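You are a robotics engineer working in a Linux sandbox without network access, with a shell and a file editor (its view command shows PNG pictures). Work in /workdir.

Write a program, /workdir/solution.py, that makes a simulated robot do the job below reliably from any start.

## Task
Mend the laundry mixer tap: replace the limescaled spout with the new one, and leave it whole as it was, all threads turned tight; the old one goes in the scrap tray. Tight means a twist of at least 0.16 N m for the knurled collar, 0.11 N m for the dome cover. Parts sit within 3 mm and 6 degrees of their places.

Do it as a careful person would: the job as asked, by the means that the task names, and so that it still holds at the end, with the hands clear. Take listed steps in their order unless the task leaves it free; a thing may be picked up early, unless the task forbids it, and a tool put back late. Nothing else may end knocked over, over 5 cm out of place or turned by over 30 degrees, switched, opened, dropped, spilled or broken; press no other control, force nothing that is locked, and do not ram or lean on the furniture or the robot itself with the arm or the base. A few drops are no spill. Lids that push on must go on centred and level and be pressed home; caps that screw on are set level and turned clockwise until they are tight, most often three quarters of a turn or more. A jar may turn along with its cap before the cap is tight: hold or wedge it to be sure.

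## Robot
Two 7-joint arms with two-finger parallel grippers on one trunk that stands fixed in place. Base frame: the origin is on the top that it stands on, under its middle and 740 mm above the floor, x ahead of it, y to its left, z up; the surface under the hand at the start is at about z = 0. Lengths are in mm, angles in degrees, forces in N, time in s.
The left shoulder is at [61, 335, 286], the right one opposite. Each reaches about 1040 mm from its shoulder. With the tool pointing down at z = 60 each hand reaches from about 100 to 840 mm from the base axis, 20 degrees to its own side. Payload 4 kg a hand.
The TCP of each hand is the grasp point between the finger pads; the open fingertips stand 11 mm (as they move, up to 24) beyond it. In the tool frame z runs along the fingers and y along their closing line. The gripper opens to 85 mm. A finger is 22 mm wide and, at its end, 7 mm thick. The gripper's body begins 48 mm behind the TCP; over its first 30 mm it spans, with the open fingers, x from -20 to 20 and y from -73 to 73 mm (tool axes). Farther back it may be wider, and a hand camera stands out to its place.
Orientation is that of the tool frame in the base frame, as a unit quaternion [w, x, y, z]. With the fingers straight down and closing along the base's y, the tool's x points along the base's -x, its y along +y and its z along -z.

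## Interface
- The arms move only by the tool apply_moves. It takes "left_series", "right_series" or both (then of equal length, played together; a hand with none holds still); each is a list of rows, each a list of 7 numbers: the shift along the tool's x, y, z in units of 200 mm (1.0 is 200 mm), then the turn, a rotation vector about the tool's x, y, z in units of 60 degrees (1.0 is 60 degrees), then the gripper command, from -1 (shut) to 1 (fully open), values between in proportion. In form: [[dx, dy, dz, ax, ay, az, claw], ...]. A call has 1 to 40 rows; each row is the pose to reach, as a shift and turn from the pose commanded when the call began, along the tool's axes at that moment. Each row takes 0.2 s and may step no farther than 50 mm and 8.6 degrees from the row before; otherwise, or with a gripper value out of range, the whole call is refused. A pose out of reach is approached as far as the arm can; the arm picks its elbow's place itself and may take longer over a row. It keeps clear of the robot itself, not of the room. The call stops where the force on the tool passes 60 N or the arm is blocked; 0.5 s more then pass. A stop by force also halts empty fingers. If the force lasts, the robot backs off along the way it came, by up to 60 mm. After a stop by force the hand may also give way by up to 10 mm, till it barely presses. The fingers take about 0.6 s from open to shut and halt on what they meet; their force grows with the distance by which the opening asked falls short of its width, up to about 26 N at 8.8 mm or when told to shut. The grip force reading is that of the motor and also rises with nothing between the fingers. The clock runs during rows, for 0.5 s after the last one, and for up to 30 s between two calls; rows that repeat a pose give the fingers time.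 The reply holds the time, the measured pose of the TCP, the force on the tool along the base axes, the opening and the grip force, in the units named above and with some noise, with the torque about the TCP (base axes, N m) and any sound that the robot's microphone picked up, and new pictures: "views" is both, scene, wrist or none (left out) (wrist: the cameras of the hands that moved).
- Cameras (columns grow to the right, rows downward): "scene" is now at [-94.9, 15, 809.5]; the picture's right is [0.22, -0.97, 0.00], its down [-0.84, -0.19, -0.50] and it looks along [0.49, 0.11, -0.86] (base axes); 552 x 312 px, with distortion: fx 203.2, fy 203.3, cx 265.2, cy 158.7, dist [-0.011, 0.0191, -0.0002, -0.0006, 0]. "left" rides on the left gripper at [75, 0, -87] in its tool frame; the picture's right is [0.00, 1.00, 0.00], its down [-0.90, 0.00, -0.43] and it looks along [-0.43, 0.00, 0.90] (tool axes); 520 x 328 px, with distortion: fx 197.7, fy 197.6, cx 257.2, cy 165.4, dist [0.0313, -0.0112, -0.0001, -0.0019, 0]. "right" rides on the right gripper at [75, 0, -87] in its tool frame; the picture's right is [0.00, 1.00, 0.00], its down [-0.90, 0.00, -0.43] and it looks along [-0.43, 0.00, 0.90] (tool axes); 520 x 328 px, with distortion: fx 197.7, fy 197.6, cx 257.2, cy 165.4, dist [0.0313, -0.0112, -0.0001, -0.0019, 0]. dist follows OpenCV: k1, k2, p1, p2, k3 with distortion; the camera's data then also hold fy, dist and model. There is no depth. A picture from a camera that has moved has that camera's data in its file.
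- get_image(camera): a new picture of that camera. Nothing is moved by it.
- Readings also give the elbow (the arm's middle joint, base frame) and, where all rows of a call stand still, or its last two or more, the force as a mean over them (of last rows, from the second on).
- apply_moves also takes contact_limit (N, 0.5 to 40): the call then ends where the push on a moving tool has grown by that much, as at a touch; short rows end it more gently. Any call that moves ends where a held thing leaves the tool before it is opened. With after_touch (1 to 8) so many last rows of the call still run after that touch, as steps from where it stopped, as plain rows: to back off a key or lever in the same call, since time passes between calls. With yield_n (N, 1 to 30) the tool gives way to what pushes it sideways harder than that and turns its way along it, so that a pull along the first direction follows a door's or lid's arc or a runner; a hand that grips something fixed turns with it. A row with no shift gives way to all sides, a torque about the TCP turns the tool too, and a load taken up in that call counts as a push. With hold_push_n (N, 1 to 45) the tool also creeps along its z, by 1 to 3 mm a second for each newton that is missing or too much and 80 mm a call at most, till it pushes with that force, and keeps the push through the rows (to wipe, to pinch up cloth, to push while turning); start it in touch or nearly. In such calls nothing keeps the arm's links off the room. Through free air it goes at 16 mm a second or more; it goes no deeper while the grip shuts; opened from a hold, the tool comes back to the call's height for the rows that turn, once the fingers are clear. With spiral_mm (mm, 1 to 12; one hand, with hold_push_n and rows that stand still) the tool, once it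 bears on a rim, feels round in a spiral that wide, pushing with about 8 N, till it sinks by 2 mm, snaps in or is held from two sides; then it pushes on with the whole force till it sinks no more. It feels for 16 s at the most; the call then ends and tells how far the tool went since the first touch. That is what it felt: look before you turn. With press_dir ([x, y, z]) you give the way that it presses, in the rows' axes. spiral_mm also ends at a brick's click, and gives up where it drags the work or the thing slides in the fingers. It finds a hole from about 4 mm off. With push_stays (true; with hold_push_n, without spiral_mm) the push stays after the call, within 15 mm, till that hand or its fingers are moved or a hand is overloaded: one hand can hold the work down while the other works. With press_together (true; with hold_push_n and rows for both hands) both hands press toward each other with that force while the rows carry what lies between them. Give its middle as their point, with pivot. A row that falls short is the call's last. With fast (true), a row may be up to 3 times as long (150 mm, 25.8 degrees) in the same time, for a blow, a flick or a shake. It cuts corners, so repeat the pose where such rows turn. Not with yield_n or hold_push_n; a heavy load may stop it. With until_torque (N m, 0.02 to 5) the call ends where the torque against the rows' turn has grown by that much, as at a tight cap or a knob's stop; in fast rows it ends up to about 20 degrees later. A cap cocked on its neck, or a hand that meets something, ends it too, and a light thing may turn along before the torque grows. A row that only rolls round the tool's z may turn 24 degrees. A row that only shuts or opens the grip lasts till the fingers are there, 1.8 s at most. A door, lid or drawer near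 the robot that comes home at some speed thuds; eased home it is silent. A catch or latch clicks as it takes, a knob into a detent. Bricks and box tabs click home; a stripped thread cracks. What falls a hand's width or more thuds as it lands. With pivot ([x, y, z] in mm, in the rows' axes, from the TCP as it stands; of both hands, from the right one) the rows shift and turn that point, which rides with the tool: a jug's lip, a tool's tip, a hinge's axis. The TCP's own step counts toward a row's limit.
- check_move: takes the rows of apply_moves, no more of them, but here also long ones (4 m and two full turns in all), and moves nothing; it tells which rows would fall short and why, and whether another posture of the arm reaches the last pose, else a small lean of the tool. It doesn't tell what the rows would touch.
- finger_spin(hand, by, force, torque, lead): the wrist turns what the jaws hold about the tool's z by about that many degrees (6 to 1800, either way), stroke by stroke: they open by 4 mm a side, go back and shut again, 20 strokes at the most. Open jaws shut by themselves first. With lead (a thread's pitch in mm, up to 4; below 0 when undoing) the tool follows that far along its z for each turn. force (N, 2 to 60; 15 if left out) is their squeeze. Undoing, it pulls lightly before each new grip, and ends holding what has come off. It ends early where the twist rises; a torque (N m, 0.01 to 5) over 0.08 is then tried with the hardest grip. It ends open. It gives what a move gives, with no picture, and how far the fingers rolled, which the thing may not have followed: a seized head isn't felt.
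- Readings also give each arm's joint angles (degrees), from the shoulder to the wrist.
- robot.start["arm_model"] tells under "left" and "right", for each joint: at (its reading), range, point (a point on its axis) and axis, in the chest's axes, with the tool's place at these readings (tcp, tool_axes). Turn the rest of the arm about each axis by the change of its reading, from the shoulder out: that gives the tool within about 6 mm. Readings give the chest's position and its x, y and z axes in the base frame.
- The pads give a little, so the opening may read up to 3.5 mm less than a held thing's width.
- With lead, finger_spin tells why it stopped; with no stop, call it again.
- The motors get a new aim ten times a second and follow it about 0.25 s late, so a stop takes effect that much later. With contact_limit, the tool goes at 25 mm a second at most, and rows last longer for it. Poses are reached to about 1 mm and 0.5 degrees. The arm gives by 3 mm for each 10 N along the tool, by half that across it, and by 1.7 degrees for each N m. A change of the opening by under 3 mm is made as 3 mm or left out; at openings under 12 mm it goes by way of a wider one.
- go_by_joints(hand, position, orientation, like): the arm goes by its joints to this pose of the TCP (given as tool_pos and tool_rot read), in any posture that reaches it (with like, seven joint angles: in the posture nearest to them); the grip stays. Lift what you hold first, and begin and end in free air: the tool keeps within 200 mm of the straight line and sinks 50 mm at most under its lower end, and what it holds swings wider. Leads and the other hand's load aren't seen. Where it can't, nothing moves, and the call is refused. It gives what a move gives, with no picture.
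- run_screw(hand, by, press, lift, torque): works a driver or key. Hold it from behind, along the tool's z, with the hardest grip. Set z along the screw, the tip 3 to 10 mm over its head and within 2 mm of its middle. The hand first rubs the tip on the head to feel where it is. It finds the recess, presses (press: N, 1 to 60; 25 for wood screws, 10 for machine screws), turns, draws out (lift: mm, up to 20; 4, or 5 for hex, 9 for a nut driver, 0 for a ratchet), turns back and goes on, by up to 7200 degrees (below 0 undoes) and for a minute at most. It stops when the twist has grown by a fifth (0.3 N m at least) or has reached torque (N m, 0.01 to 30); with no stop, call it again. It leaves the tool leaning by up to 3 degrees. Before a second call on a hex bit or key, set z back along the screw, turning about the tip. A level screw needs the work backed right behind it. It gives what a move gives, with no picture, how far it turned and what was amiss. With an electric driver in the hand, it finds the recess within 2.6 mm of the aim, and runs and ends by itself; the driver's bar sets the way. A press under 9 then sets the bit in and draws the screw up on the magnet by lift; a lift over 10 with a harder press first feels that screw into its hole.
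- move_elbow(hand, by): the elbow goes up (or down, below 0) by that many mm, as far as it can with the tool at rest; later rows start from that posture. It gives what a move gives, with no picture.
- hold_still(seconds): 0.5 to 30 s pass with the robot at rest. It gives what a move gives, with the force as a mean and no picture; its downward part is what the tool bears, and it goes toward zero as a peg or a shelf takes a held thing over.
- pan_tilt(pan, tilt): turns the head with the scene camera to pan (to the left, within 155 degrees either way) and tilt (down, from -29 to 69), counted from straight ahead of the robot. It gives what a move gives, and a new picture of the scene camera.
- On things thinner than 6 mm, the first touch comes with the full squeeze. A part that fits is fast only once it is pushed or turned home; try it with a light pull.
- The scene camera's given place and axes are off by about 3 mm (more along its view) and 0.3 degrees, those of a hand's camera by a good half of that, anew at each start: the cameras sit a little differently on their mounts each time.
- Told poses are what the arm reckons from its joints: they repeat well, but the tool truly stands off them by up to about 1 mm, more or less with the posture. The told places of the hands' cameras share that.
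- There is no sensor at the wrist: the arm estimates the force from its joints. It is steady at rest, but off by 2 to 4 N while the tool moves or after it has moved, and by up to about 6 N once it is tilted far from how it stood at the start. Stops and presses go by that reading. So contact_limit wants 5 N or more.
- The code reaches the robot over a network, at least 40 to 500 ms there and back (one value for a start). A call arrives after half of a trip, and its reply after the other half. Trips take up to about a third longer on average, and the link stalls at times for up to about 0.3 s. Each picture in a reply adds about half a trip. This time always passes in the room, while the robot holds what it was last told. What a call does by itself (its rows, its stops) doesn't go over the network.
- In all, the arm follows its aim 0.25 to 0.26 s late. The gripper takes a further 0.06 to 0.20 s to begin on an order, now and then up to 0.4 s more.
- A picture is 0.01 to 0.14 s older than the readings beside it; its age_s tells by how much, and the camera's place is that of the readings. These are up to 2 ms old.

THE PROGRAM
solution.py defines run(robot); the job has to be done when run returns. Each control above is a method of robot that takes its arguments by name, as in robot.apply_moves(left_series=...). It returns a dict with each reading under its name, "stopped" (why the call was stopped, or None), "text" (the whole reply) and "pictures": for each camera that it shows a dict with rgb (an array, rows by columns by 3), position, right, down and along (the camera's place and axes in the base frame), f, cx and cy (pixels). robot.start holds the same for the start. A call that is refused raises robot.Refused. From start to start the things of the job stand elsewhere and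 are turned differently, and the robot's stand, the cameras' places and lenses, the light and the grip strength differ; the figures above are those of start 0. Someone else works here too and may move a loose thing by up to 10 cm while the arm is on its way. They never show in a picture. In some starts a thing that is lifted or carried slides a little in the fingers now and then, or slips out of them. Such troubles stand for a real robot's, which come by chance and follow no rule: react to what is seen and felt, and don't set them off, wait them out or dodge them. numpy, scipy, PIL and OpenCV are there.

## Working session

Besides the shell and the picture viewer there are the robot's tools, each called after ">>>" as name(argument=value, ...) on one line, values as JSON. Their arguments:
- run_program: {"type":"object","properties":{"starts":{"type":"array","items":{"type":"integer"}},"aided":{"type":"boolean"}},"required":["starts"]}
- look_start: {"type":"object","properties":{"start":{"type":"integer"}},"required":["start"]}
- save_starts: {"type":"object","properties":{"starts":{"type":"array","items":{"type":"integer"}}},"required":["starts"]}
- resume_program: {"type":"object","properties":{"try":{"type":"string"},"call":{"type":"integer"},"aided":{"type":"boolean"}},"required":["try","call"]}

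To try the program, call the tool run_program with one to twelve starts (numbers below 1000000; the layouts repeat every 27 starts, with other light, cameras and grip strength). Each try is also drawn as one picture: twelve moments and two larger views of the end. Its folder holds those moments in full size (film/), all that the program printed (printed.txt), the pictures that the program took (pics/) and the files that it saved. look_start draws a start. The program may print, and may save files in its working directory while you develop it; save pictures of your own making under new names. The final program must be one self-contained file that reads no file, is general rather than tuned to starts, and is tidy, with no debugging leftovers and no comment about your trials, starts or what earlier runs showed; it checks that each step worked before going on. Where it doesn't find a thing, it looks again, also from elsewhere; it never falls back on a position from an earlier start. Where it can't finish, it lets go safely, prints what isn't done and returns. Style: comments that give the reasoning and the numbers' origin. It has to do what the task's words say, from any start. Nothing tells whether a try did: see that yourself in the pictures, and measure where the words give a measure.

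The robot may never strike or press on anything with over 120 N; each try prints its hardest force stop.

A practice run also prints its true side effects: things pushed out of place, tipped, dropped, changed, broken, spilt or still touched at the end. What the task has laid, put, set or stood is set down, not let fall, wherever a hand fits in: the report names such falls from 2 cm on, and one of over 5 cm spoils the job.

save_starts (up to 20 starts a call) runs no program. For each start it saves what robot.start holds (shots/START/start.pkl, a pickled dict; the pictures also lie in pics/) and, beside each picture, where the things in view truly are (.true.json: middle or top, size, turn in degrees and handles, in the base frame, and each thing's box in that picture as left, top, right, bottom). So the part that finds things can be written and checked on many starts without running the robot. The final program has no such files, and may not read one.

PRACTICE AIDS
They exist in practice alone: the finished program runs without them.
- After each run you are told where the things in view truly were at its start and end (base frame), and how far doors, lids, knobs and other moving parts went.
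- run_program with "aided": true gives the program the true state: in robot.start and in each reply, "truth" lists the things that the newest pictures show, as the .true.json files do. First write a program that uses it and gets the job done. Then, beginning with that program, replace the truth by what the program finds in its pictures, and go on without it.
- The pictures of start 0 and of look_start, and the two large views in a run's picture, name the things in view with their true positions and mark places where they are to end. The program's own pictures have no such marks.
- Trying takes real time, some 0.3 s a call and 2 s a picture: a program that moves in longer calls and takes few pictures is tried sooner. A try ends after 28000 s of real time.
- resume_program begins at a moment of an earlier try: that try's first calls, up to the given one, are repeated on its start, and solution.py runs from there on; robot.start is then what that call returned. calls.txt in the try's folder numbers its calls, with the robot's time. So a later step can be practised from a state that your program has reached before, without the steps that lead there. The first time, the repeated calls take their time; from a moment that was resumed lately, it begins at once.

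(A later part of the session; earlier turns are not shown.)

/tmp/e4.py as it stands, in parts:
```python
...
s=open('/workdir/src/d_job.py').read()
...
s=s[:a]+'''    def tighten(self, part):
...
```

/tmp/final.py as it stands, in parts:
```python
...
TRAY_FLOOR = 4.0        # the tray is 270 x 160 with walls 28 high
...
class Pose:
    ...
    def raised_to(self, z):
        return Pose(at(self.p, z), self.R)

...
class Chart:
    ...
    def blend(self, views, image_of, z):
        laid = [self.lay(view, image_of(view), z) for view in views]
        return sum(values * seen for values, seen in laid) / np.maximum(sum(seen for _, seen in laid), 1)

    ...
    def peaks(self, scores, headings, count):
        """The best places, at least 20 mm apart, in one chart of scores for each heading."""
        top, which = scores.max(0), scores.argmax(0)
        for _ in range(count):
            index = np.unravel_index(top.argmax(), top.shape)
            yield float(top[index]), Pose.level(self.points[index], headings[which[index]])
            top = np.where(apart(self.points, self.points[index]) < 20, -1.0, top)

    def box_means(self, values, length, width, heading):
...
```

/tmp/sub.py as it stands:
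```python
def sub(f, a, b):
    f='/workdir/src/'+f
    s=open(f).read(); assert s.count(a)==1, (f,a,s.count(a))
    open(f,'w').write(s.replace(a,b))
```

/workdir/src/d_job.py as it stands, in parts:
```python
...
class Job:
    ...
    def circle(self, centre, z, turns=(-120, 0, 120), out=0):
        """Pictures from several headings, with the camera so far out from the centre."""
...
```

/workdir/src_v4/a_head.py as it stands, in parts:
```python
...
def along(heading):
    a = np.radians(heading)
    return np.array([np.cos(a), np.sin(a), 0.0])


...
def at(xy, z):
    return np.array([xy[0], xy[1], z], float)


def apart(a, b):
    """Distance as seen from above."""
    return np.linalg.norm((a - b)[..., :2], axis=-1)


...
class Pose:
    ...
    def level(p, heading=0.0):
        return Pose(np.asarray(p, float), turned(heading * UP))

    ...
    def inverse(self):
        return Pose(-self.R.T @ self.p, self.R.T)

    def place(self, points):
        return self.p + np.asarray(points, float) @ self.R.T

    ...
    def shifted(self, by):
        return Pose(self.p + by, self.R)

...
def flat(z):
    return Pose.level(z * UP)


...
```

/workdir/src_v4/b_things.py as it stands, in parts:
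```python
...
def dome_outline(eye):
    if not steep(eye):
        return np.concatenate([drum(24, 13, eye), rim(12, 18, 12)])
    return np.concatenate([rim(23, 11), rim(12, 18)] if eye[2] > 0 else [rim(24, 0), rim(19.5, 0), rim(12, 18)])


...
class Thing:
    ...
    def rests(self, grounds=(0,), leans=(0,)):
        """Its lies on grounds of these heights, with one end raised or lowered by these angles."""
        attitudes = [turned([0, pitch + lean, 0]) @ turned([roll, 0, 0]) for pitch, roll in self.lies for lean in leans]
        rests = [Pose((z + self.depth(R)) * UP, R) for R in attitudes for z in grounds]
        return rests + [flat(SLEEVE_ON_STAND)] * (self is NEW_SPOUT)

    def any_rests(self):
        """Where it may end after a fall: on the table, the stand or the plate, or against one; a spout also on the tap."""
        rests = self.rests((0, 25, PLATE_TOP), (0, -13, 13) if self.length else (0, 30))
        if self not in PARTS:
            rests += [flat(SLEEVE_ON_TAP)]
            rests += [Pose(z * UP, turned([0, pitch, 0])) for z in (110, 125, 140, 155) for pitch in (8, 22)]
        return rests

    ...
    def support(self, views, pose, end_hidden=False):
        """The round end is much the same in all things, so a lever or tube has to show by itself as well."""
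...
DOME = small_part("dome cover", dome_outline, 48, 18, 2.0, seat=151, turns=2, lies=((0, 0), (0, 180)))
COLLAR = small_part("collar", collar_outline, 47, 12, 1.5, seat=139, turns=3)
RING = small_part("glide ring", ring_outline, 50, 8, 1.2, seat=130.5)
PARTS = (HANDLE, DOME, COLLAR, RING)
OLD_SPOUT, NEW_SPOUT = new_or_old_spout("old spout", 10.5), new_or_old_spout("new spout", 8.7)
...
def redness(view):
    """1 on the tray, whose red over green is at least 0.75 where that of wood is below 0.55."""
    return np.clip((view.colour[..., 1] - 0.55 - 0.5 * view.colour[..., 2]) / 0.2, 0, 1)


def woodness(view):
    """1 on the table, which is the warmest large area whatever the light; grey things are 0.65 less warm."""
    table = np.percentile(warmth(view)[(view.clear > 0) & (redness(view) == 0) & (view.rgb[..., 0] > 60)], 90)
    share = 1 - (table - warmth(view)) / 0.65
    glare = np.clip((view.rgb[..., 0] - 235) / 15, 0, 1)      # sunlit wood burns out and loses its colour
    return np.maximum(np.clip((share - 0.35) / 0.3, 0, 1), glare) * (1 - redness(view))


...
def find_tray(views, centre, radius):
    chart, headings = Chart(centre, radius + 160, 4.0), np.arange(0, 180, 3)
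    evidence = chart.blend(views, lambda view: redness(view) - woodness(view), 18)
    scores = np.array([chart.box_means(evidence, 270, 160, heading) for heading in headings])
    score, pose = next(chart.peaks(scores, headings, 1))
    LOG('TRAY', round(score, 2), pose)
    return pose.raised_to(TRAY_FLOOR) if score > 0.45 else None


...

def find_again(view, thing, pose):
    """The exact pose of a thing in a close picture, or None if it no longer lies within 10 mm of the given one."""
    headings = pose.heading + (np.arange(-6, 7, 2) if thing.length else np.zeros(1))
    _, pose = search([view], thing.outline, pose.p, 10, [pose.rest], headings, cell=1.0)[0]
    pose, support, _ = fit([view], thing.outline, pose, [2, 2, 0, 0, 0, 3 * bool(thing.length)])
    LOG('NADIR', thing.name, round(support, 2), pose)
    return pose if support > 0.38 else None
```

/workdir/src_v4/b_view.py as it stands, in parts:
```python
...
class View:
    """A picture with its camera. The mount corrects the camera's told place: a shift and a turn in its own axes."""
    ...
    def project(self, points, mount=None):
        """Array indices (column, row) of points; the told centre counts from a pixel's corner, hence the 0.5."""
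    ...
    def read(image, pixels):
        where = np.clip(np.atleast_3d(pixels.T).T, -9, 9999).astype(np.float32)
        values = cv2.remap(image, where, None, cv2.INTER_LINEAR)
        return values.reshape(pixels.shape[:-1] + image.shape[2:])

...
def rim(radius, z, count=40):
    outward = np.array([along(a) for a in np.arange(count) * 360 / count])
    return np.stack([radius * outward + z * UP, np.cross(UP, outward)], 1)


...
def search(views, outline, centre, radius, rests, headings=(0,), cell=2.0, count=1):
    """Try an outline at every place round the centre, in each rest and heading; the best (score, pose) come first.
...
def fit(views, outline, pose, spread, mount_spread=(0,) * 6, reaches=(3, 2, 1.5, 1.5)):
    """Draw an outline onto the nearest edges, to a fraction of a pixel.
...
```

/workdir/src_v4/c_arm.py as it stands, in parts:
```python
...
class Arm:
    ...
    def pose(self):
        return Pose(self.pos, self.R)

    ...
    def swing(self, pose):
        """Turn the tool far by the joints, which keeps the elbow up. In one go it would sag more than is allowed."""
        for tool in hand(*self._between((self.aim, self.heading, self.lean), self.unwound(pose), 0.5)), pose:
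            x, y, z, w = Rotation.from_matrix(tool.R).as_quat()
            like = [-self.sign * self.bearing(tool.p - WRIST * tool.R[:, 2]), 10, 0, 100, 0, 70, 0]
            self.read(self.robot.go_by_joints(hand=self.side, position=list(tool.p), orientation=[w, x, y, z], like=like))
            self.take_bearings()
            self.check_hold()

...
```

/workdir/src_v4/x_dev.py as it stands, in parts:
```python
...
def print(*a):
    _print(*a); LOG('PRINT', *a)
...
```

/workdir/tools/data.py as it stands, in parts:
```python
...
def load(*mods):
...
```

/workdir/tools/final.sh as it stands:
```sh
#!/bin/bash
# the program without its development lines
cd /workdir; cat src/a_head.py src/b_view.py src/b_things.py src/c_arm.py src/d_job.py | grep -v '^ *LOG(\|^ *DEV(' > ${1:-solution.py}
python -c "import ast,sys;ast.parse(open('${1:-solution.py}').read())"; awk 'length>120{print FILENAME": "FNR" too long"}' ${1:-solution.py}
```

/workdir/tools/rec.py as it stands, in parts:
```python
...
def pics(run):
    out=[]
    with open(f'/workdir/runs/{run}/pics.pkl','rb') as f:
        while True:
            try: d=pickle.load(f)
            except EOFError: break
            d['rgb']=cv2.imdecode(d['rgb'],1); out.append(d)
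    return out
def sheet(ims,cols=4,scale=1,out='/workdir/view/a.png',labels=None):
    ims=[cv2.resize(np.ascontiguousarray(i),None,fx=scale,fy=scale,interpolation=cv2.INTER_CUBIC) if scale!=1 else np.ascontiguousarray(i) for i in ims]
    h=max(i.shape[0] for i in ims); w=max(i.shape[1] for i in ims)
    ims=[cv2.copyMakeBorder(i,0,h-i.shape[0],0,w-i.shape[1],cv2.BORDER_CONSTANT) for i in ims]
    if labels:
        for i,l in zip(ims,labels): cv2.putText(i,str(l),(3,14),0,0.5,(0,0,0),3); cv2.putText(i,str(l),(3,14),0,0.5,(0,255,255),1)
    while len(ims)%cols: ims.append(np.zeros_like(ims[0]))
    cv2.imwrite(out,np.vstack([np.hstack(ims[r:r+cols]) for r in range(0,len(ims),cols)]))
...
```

```bash
cd /workdir && cat > tools/prog.py <<'E'
import sys; sys.path.insert(0,'/workdir/tools')
from rec import *
src=''.join(open('/workdir/src/'+f).read() for f in ('a_head.py','b_view.py','b_things.py','c_arm.py','d_job.py'))
def LOG(*a): pass
def DEV(*a): pass
exec(src)
Pose.__repr__ = lambda s: '(%.1f %.1f %.1f h%.1f)' % (*s.p, s.heading)
def V(p):
    return View(p, None if p['cam']=='scene' else p['state'][p['cam']+'_opening'])
def crop(v,c,r=50,k=4,outline=None,pose=None):
    u=v.project(np.array([c],float))[0]; M=np.float32([[k,0,k*(r-u[0])],[0,k,k*(r-u[1])]])
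    im=cv2.warpAffine(np.ascontiguousarray(v.picture['rgb'][:,:,::-1]),M,(2*r*k,2*r*k),flags=cv2.INTER_CUBIC)
    if outline:
        for q in v.project(pose.place(outline(pose.inverse().place(v.position))[:,0])): cv2.circle(im,tuple(np.round(k*(q-u+r)).astype(int)),1,(0,255,0),-1)
    return im
E
python - <<'E'
exec(open('/workdir/tools/prog.py').read())
ims=[]
for run,n,th,xy in [('030_start9',481,COLLAR,(579,282.8)),('031_start113',252,COLLAR,(551.4,26.4)),('031_start111',329,DOME,(470.8,239)),('031_start112',333,DOME,(479.8,238.5)),('031_start113',333,DOME,(479.6,109.6)),('031_start118',404,DOME,(554.4,-39.3)),('031_start120',348,DOME,(419.2,-420.1)),('031_start115',235,RING,(573.7,332))]:
    p=[p for p in pics(run) if p['n']==n][0]; v=V(p); P=Pose.level(at(xy,0))
    ims+=[crop(v,at(xy,8),40,4),crop(v,at(xy,8),40,4,th.outline,P)]
    print(run,round(p['position'][2]))
sheet(ims,4)
E
```

```text
030_start9 156
031_start113 156
031_start111 201
031_start112 156
031_start113 155
031_start118 200
031_start120 201
031_start115 154
```

View /workdir/view/a.png

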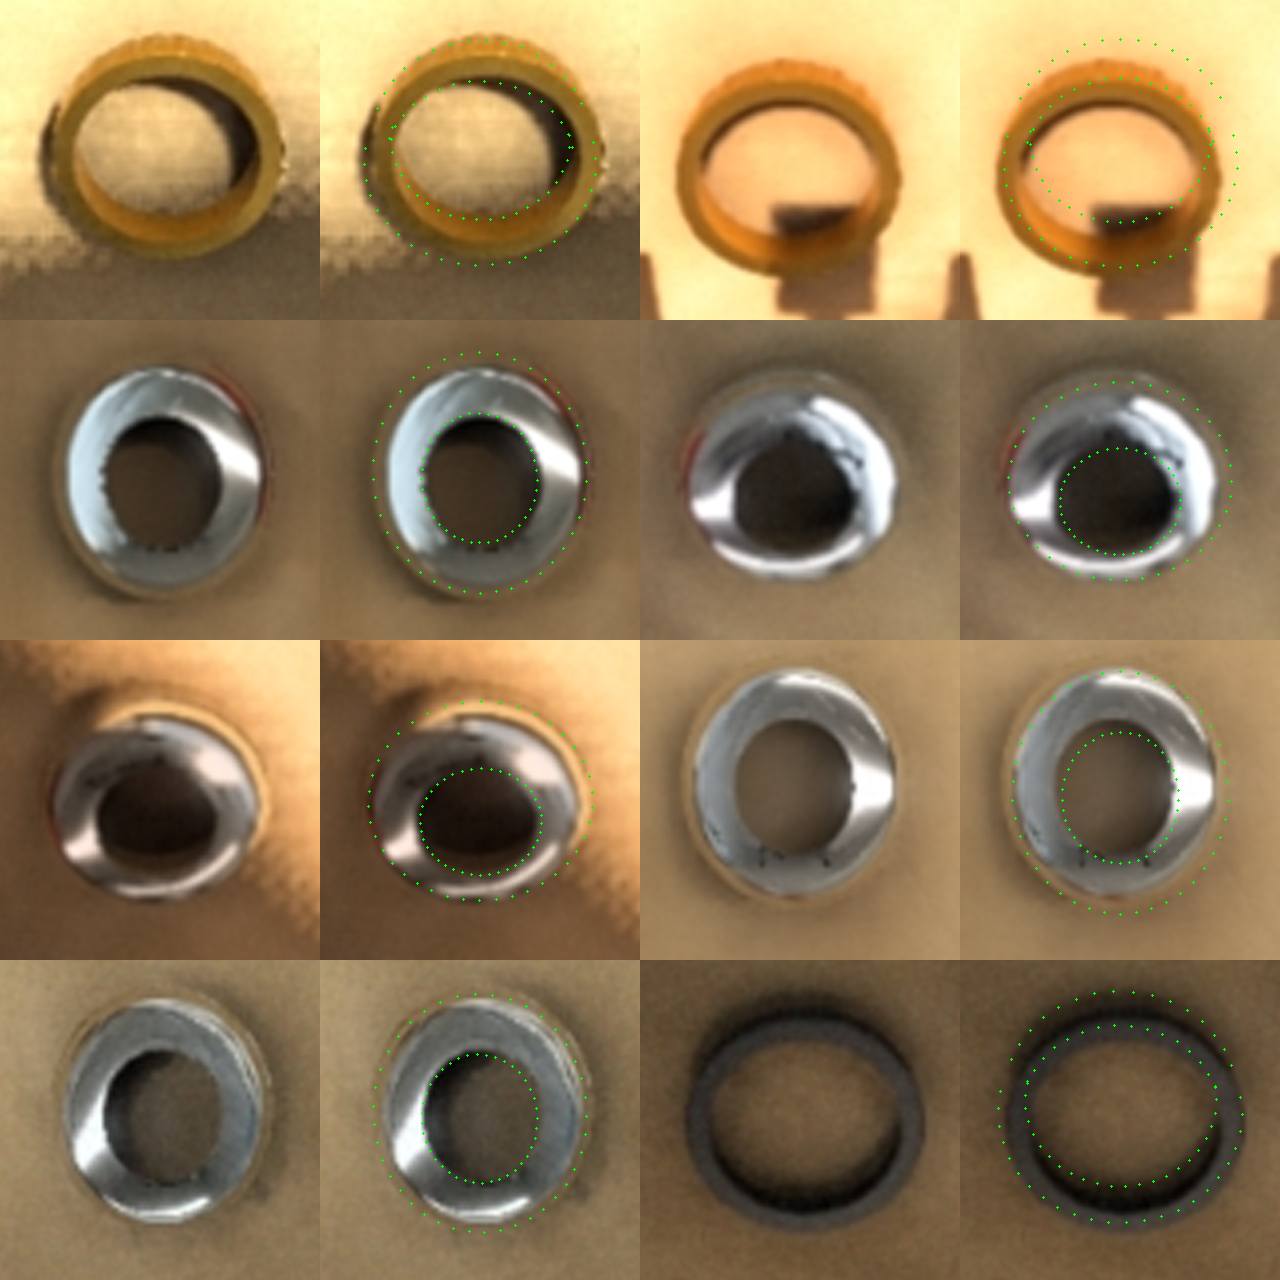

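```bash
cd /workdir && cat > tools/looks.py <<'E'
exec(open('/workdir/tools/prog.py').read())
import re,glob,os,pickle
def looks():
    out=[]
    for d in sorted(glob.glob('/workdir/runs/03[1-9]_start*')+glob.glob('/workdir/runs/030_start*')+glob.glob('/workdir/runs/02[89]_start*')):
        L=open(d+'/log.txt').read().split('\n'); P={p['n']:p for p in pics(os.path.basename(d))}
        mount={'left':np.zeros(6),'right':np.zeros(6)}; cam=None
        for i,l in enumerate(L):
            m=re.match(r'#(\d+) pic (\w+)',l)
            if m: n=int(m.group(1)); cam=m.group(2) if m.group(2)!='scene' else cam
            if l.startswith(('FITPLATE','STEM')): mount[cam]=mount[cam]+np.array(re.search(r'\[(.*)\]',l).group(1).split(),float)
            m=re.match(r'NADIR ([a-z ]+) (\S+) \((\S+) (\S+) (\S+) h(\S+)\)',l)
            if m: out.append((os.path.basename(d),n,m.group(1),float(m.group(2)),np.array(m.groups()[2:],float),P[n],mount[cam].copy()))
    return out
if __name__=='__main__': pickle.dump(looks(),open('/tmp/looks.pkl','wb'))
E
python tools/looks.py && python - <<'E'
exec(open('/workdir/tools/prog.py').read())
import pickle
K=[k for k in pickle.load(open('/tmp/looks.pkl','rb')) if k[2]=='dome cover']
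VS=[(View(k[5],k[5]['state'][k[5]['cam']+'_opening'],k[6]),Pose.level(at(k[4],0),k[4][3])) for k in K]
for name,rs,zs in (('outer',(20,20.5,21,21.5,22,23),(12,14,16)),('inner',(11,11.5,12,12.5,13),(17,18))):
  for r in rs:
    for z in zs:
        o=(lambda e:np.concatenate([rim(r,z),rim(12,18)])) if name=='outer' else (lambda e:np.concatenate([rim(21,14),rim(r,z)]))
        s=np.array([fit([v],o,P,[2,2,0,0,0,0])[1] for v,P in VS])
        print(name,r,z,np.round([s.min(),np.percentile(s,10),np.median(s)],2))
E
```

```text
outer 20 12 [0.51 0.61 0.72]
outer 20 14 [0.59 0.64 0.75]
outer 20 16 [0.62 0.68 0.78]
outer 20.5 12 [0.56 0.65 0.8 ]
outer 20.5 14 [0.61 0.71 0.82]
outer 20.5 16 [0.67 0.71 0.83]
outer 21 12 [0.54 0.68 0.82]
outer 21 14 [0.6  0.73 0.82]
outer 21 16 [0.64 0.68 0.79]
outer 21.5 12 [0.56 0.7  0.76]
outer 21.5 14 [0.6  0.66 0.75]
outer 21.5 16 [0.52 0.59 0.71]
outer 22 12 [0.54 0.6  0.68]
outer 22 14 [0.48 0.53 0.63]
outer 22 16 [0.49 0.51 0.61]
outer 23 12 [0.4  0.5  0.59]
outer 23 14 [0.41 0.46 0.56]
outer 23 16 [0.41 0.45 0.54]
inner 11 17 [0.46 0.49 0.56]
inner 11 18 [0.47 0.51 0.56]
inner 11.5 17 [0.54 0.58 0.66]
inner 11.5 18 [0.57 0.61 0.69]
inner 12 17 [0.61 0.73 0.81]
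inner 12 18 [0.6  0.73 0.82]
inner 12.5 17 [0.66 0.74 0.82]
inner 12.5 18 [0.61 0.74 0.83]
inner 13 17 [0.63 0.7  0.77]
inner 13 18 [0.59 0.68 0.74]
```

```bash
cd /workdir && cat > /tmp/t1.py <<'E'
exec(open('/workdir/tools/prog.py').read())
import pickle,collections
T={t.name:t for t in (*PARTS,OLD_SPOUT,NEW_SPOUT)}
K=pickle.load(open('/tmp/looks.pkl','rb'))
rng=np.random.default_rng(0)
LAST=[]
def LOG(*a): LAST[:]=a
R=collections.defaultdict(list); prev=None
for k in K:
    if k[3]<0.3: continue
    th=T[k[2]]; v=View(k[5],k[5]['state'][k[5]['cam']+'_opening'],k[6])
    rest=flat(0) if th in PARTS else (flat(20) if k[4][2]>15 else th.rests()[0])
    P=Pose.level(at(k[4],0),k[4][3])@rest
    find_again(v,th,P.shifted(at(rng.uniform(-3,3,2),0))); s,Q=LAST[2:4]
    second=prev is not None and prev[0]==k[0] and prev[1]==k[2] and k[1]-prev[3]<5
    R[k[2],second].append((s,round(float(apart(Q.p,prev[2].p)),1) if second else 0))
    prev=(k[0],k[2],Q,k[1])
    e=find_again(v,th,P.shifted(at(rng.uniform(14,40)*along(rng.uniform(0,360)),0))); R[k[2],'moved'].append((-LAST[2],0))
for k,v in sorted(R.items(),key=str): print(k,len(v),sorted(x[0] for x in v)[:6],'shift',sorted(x[1] for x in v)[-5:])
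E
python /tmp/t1.py; cat > /tmp/e5.py <<'E'
exec(open('/tmp/sub.py').read())
sub('b_things.py','[rim(23, 11), rim(12, 18)] if eye[2] > 0','[rim(20.7, 14.5), rim(12.3, 17.5)] if eye[2] > 0')
sub('b_things.py','''    _, pose = search([view], thing.outline, pose.p, 10, [pose.rest], headings, cell=1.0)[0]
''','''    samples = thing.outline(pose.inverse().place(view.position))
    _, pose = search([view], lambda _eye: samples, pose.p, 10, [pose.rest], headings, cell=1.0)[0]
''')
E
python /tmp/e5.py; echo; python /tmp/t1.py
```

```text
('collar', 'moved') 55 [-0.79, -0.77, -0.56, -0.53, -0.46, -0.45] shift [0, 0, 0, 0, 0]
('collar', False) 28 [0.79, 0.79, 0.84, 0.84, 0.86, 0.86] shift [0, 0, 0, 0, 0]
('collar', True) 27 [0.45, 0.68, 0.71, 0.72, 0.72, 0.74] shift [1.0, 1.1, 1.1, 1.3, 3.2]
('dome cover', 'moved') 50 [-0.57, -0.5, -0.42, -0.42, -0.41, -0.41] shift [0, 0, 0, 0, 0]
('dome cover', False) 25 [0.41, 0.44, 0.45, 0.47, 0.51, 0.52] shift [0, 0, 0, 0, 0]
('dome cover', True) 25 [0.43, 0.45, 0.53, 0.54, 0.56, 0.58] shift [1.3, 1.5, 1.5, 2.8, 2.9]
('glide ring', 'moved') 53 [-0.44, -0.43, -0.42, -0.42, -0.42, -0.4] shift [0, 0, 0, 0, 0]
('glide ring', False) 28 [0.76, 0.8, 0.8, 0.81, 0.83, 0.83] shift [0, 0, 0, 0, 0]
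('glide ring', True) 25 [0.76, 0.76, 0.82, 0.82, 0.83, 0.85] shift [0.8, 0.9, 0.9, 0.9, 1.1]
('handle', 'moved') 55 [-0.83, -0.8, -0.74, -0.73, -0.69, -0.67] shift [0, 0, 0, 0, 0]
('handle', False) 28 [0.64, 0.68, 0.68, 0.68, 0.71, 0.71] shift [0, 0, 0, 0, 0]
('handle', True) 27 [0.74, 0.74, 0.74, 0.74, 0.75, 0.75] shift [0.9, 0.9, 1.0, 1.1, 1.2]
('new spout', 'moved') 62 [-0.72, -0.68, -0.63, -0.63, -0.61, -0.59] shift [0, 0, 0, 0, 0]
('new spout', False) 31 [0.6, 0.63, 0.64, 0.67, 0.67, 0.68] shift [0, 0, 0, 0, 0]
('new spout', True) 31 [0.62, 0.67, 0.69, 0.73, 0.74, 0.75] shift [0.8, 0.8, 0.9, 0.9, 1.1]
('old spout', 'moved') 14 [-0.77, -0.65, -0.65, -0.62, -0.61, -0.57] shift [0, 0, 0, 0, 0]
('old spout', False) 7 [0.77, 0.78, 0.86, 0.91, 0.93, 0.94] shift [0, 0, 0, 0, 0]
('old spout', True) 7 [0.76, 0.79, 0.79, 0.87, 0.87, 0.91] shift [0.4, 0.4, 0.5, 0.6, 0.7]

('collar', 'moved') 55 [-0.79, -0.76, -0.56, -0.53, -0.46, -0.46] shift [0, 0, 0, 0, 0]
('collar', False) 28 [0.79, 0.79, 0.84, 0.84, 0.86, 0.86] shift [0, 0, 0, 0, 0]
('collar', True) 27 [0.69, 0.71, 0.71, 0.71, 0.72, 0.73] shift [1.0, 1.0, 1.0, 1.1, 1.2]
('dome cover', 'moved') 50 [-0.9, -0.64, -0.48, -0.46, -0.42, -0.42] shift [0, 0, 0, 0, 0]
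('dome cover', False) 25 [0.82, 0.83, 0.83, 0.84, 0.85, 0.85] shift [0, 0, 0, 0, 0]
('dome cover', True) 25 [0.59, 0.67, 0.7, 0.71, 0.71, 0.72] shift [0.9, 1.0, 1.2, 1.5, 2.0]
('glide ring', 'moved') 53 [-0.44, -0.42, -0.42, -0.42, -0.42, -0.4] shift [0, 0, 0, 0, 0]
('glide ring', False) 28 [0.76, 0.8, 0.8, 0.81, 0.83, 0.83] shift [0, 0, 0, 0, 0]
('glide ring', True) 25 [0.75, 0.75, 0.82, 0.82, 0.83, 0.84] shift [0.8, 0.8, 0.9, 1.0, 1.1]
('handle', 'moved') 55 [-0.83, -0.8, -0.74, -0.73, -0.69, -0.67] shift [0, 0, 0, 0, 0]
('handle', False) 28 [0.64, 0.68, 0.68, 0.68, 0.71, 0.71] shift [0, 0, 0, 0, 0]
('handle', True) 27 [0.74, 0.74, 0.74, 0.74, 0.75, 0.75] shift [0.9, 0.9, 1.0, 1.1, 1.2]
('new spout', 'moved') 62 [-0.72, -0.68, -0.63, -0.61, -0.59, -0.58] shift [0, 0, 0, 0, 0]
('new spout', False) 31 [0.6, 0.63, 0.64, 0.67, 0.67, 0.68] shift [0, 0, 0, 0, 0]
('new spout', True) 31 [0.62, 0.67, 0.69, 0.73, 0.74, 0.75] shift [0.8, 0.8, 0.9, 0.9, 1.1]
('old spout', 'moved') 14 [-0.77, -0.65, -0.65, -0.62, -0.61, -0.57] shift [0, 0, 0, 0, 0]
('old spout', False) 7 [0.77, 0.78, 0.86, 0.91, 0.93, 0.94] shift [0, 0, 0, 0, 0]
('old spout', True) 7 [0.76, 0.78, 0.79, 0.87, 0.87, 0.91] shift [0.4, 0.4, 0.5, 0.6, 0.7]
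```

```bash
cd /workdir && cat > /tmp/e6.py <<'E'
exec(open('/tmp/sub.py').read())
sub('b_things.py','''    pose, support, _ = fit([view], thing.outline, pose, [2, 2, 0, 0, 0, 3 * bool(thing.length)])
    LOG('NADIR', thing.name, round(support, 2), pose)
    return pose if support > 0.38 else None
''','''    pose = fit([view], thing.outline, pose, [2, 2, 0, 0, 0, 3 * bool(thing.length)])[0]
    LOG('NADIR', thing.name, round(thing.support([view], pose), 2), pose)
    return pose if thing.support([view], pose) > 0.45 else None
''')
E
python /tmp/e6.py; sed -i "s/R\[k\[2\],'moved'\].append((-LAST\[2\],0))/R[k[2],'moved'].append((-LAST[2]*(apart(LAST[3].p,Q.p)>2.5),0))/" /tmp/t1.py; python /tmp/t1.py | sed 's/np.float64//g'
```

```text
('collar', 'moved') 55 [(-0.53), (-0.51), (-0.47), (-0.46), (-0.45), (-0.45)] shift [0, 0, 0, 0, 0]
('collar', False) 28 [0.79, 0.81, 0.83, 0.84, 0.86, 0.86] shift [0, 0, 0, 0, 0]
('collar', True) 27 [0.69, 0.7, 0.71, 0.72, 0.73, 0.74] shift [1.0, 1.0, 1.0, 1.1, 1.2]
('dome cover', 'moved') 50 [(-0.47), (-0.46), (-0.44), (-0.42), (-0.42), (-0.41)] shift [0, 0, 0, 0, 0]
('dome cover', False) 25 [0.81, 0.82, 0.83, 0.83, 0.85, 0.85] shift [0, 0, 0, 0, 0]
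('dome cover', True) 25 [0.58, 0.68, 0.69, 0.72, 0.74, 0.74] shift [0.9, 1.0, 1.2, 1.5, 2.0]
('glide ring', 'moved') 53 [(-0.46), (-0.44), (-0.42), (-0.41), (-0.4), (-0.4)] shift [0, 0, 0, 0, 0]
('glide ring', False) 28 [0.76, 0.8, 0.8, 0.81, 0.82, 0.82] shift [0, 0, 0, 0, 0]
('glide ring', True) 25 [0.74, 0.75, 0.81, 0.82, 0.85, 0.85] shift [0.8, 0.8, 0.9, 1.0, 1.1]
('handle', 'moved') 55 [(-0.44), (-0.38), (-0.36), (-0.36), (-0.35), (-0.33)] shift [0, 0, 0, 0, 0]
('handle', False) 28 [0.29, 0.61, 0.64, 0.66, 0.67, 0.7] shift [0, 0, 0, 0, 0]
('handle', True) 27 [0.63, 0.65, 0.71, 0.73, 0.73, 0.74] shift [0.9, 0.9, 1.0, 1.1, 1.2]
('new spout', 'moved') 62 [(-0.57), (-0.54), (-0.53), (-0.52), (-0.47), (-0.47)] shift [0, 0, 0, 0, 0]
('new spout', False) 31 [0.46, 0.51, 0.52, 0.52, 0.54, 0.55] shift [0, 0, 0, 0, 0]
('new spout', True) 31 [0.52, 0.56, 0.6, 0.6, 0.64, 0.66] shift [0.8, 0.8, 0.9, 0.9, 1.1]
('old spout', 'moved') 14 [(-0.66), (-0.64), (-0.55), (-0.52), (-0.44), (-0.4)] shift [0, 0, 0, 0, 0]
('old spout', False) 7 [0.67, 0.75, 0.78, 0.91, 0.91, 0.92] shift [0, 0, 0, 0, 0]
('old spout', True) 7 [0.68, 0.73, 0.73, 0.86, 0.88, 0.89] shift [0.4, 0.4, 0.5, 0.6, 0.7]
```

```bash
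cd /workdir && cat > /tmp/e7.py <<'E'
exec(open('/tmp/sub.py').read())
s=open('/workdir/src/b_things.py').read()
a=s.index('def find_again(')
s=s[:a]+'''def find_again(view, thing, pose):
    """The exact pose of a thing in a close picture, or None if it no longer lies within 10 mm of the given one.

    The search goes farther than that, since a thing that has been moved a little still half fits its old place.
    """
    headings = pose.heading + (np.arange(-6, 7, 2) if thing.length else np.zeros(1))
    samples = thing.outline(pose.inverse().place(view.position))
    _, found = search([view], lambda _eye: samples, pose.p, 40, [pose.rest], headings, cell=1.0)[0]
    found, support, _ = fit([view], thing.outline, found, [2, 2, 0, 0, 0, 3 * bool(thing.length)])
    LOG('NADIR', thing.name, round(support, 2), found)
    return found if support > 0.45 and apart(found.p, pose.p) < 10 else None


'''
open('/workdir/src/b_things.py','w').write(s)
E
python /tmp/e7.py; sed -i "s/rng.uniform(14,40)/rng.uniform(14,70)/; s/(-LAST\[2\]\*(apart(LAST\[3\].p,Q.p)>2.5),0)/(-LAST[2]*(e is not None),0)/; s/R\[k\[2\],second\].append((s,/R[k[2],second].append((s*(apart(Q.p,P.p)<4),/" /tmp/t1.py; python /tmp/t1.py | sed 's/np.float64//g'
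```

```text
('collar', 'moved') 55 [-0.0, -0.0, -0.0, -0.0, -0.0, -0.0] shift [0, 0, 0, 0, 0]
('collar', False) 28 [(0.79), (0.79), (0.84), (0.84), (0.86), (0.86)] shift [0, 0, 0, 0, 0]
('collar', True) 27 [(0.0), (0.69), (0.71), (0.71), (0.71), (0.73)] shift [1.0, 1.0, 1.0, 1.1, 1.2]
('dome cover', 'moved') 50 [-0.0, -0.0, -0.0, -0.0, -0.0, -0.0] shift [0, 0, 0, 0, 0]
('dome cover', False) 25 [(0.82), (0.83), (0.83), (0.84), (0.85), (0.85)] shift [0, 0, 0, 0, 0]
('dome cover', True) 25 [(0.59), (0.67), (0.7), (0.71), (0.71), (0.72)] shift [0.9, 1.0, 1.2, 1.5, 2.0]
('glide ring', 'moved') 53 [-0.0, -0.0, -0.0, -0.0, -0.0, -0.0] shift [0, 0, 0, 0, 0]
('glide ring', False) 28 [(0.76), (0.8), (0.8), (0.81), (0.83), (0.83)] shift [0, 0, 0, 0, 0]
('glide ring', True) 25 [(0.75), (0.75), (0.82), (0.82), (0.83), (0.84)] shift [0.8, 0.8, 0.9, 1.0, 1.1]
('handle', 'moved') 55 [-0.0, -0.0, -0.0, -0.0, -0.0, -0.0] shift [0, 0, 0, 0, 0]
('handle', False) 28 [(0.64), (0.68), (0.68), (0.68), (0.71), (0.71)] shift [0, 0, 0, 0, 0]
('handle', True) 27 [(0.74), (0.74), (0.74), (0.74), (0.75), (0.75)] shift [0.9, 0.9, 1.0, 1.1, 1.2]
('new spout', 'moved') 62 [-0.0, -0.0, -0.0, -0.0, -0.0, -0.0] shift [0, 0, 0, 0, 0]
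('new spout', False) 31 [(0.6), (0.63), (0.64), (0.67), (0.67), (0.68)] shift [0, 0, 0, 0, 0]
('new spout', True) 31 [(0.62), (0.67), (0.69), (0.73), (0.74), (0.75)] shift [0.8, 0.8, 0.9, 0.9, 1.1]
('old spout', 'moved') 14 [-0.0, -0.0, -0.0, -0.0, -0.0, -0.0] shift [0, 0, 0, 0, 0]
('old spout', False) 7 [(0.77), (0.78), (0.86), (0.91), (0.93), (0.94)] shift [0, 0, 0, 0, 0]
('old spout', True) 7 [(0.76), (0.78), (0.79), (0.87), (0.87), (0.91)] shift [0.4, 0.4, 0.5, 0.6, 0.7]
```

```bash
cd /workdir && python - <<'E'
exec(open('/workdir/tools/prog.py').read())
ims=[]
for run,ns in (('029_start21',(196,210)),('031_start119',(182,181))):
    for p in pics(run):
        if p['n'] in ns:
            v=V(p); ims+=[p['rgb'][:,:,::-1], cv2.cvtColor(np.uint8(127+127*(redness(v)-woodness(v))),cv2.COLOR_GRAY2BGR)]
sheet(ims,4,0.8)
E
```

```text
(no output)
```

View /workdir/view/a.png

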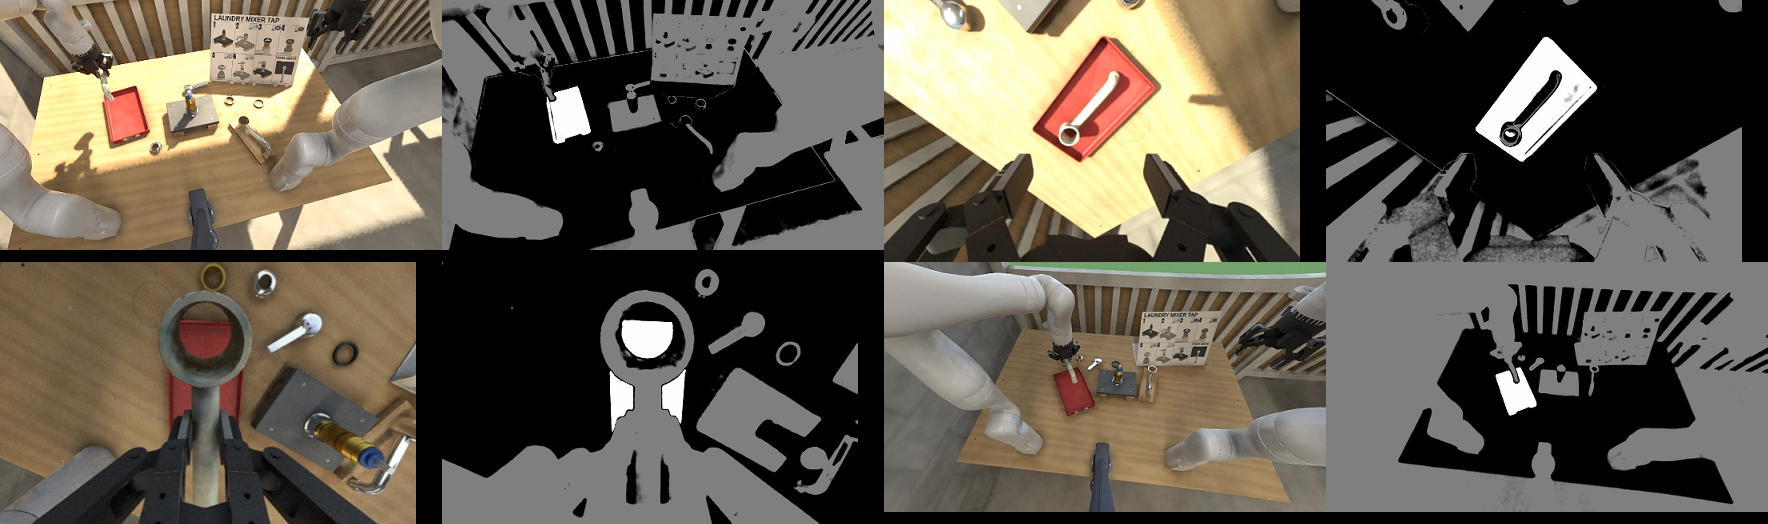

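```bash
cd /workdir && cat > /tmp/e8.py <<'E'
exec(open('/tmp/sub.py').read())
sub('b_things.py','''    evidence = chart.blend(views, lambda view: redness(view) - woodness(view), 18)
    scores = np.array([chart.box_means(evidence, 270, 160, heading) for heading in headings])
    score, pose = next(chart.peaks(scores, headings, 1))
''','''    evidence = chart.blend(views, lambda view: redness(view) - 0.5 * woodness(view), 18)
    scores = np.array([chart.box_means(evidence, 270, 160, heading) for heading in headings])
    score, pose = next(chart.peaks(scores, headings, 1))
''')
sub('b_things.py','''    return pose.raised_to(TRAY_FLOOR) if score > 0.45 else None''','''    return pose.raised_to(TRAY_FLOOR) if score > 0.4 and apart(pose.p, at(centre, 0)) < radius + 20 else None''')
sub('c_arm.py','''            self.read(self.robot.go_by_joints(hand=self.side, position=list(tool.p), orientation=[w, x, y, z], like=like))
''','''            goal = {"position": list(tool.p), "orientation": [w, x, y, z], "like": like}
            self.read(self.robot.go_by_joints(hand=self.side, **goal))
''')
sub('b_things.py','''        """Where it may end after a fall: on the table, the stand or the plate, or against one; a spout also on the tap."""''','''        """Where it may end after a fall: on or against the table, the stand or the plate; a spout also on the tap."""''')
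E
python /tmp/e8.py; tools/final.sh /tmp/final.py; sed -i 's/^SEED = .*/SEED = 1/' src/x_drops.py; ./mk src/x_drops.py
```

```text
(no output)
```

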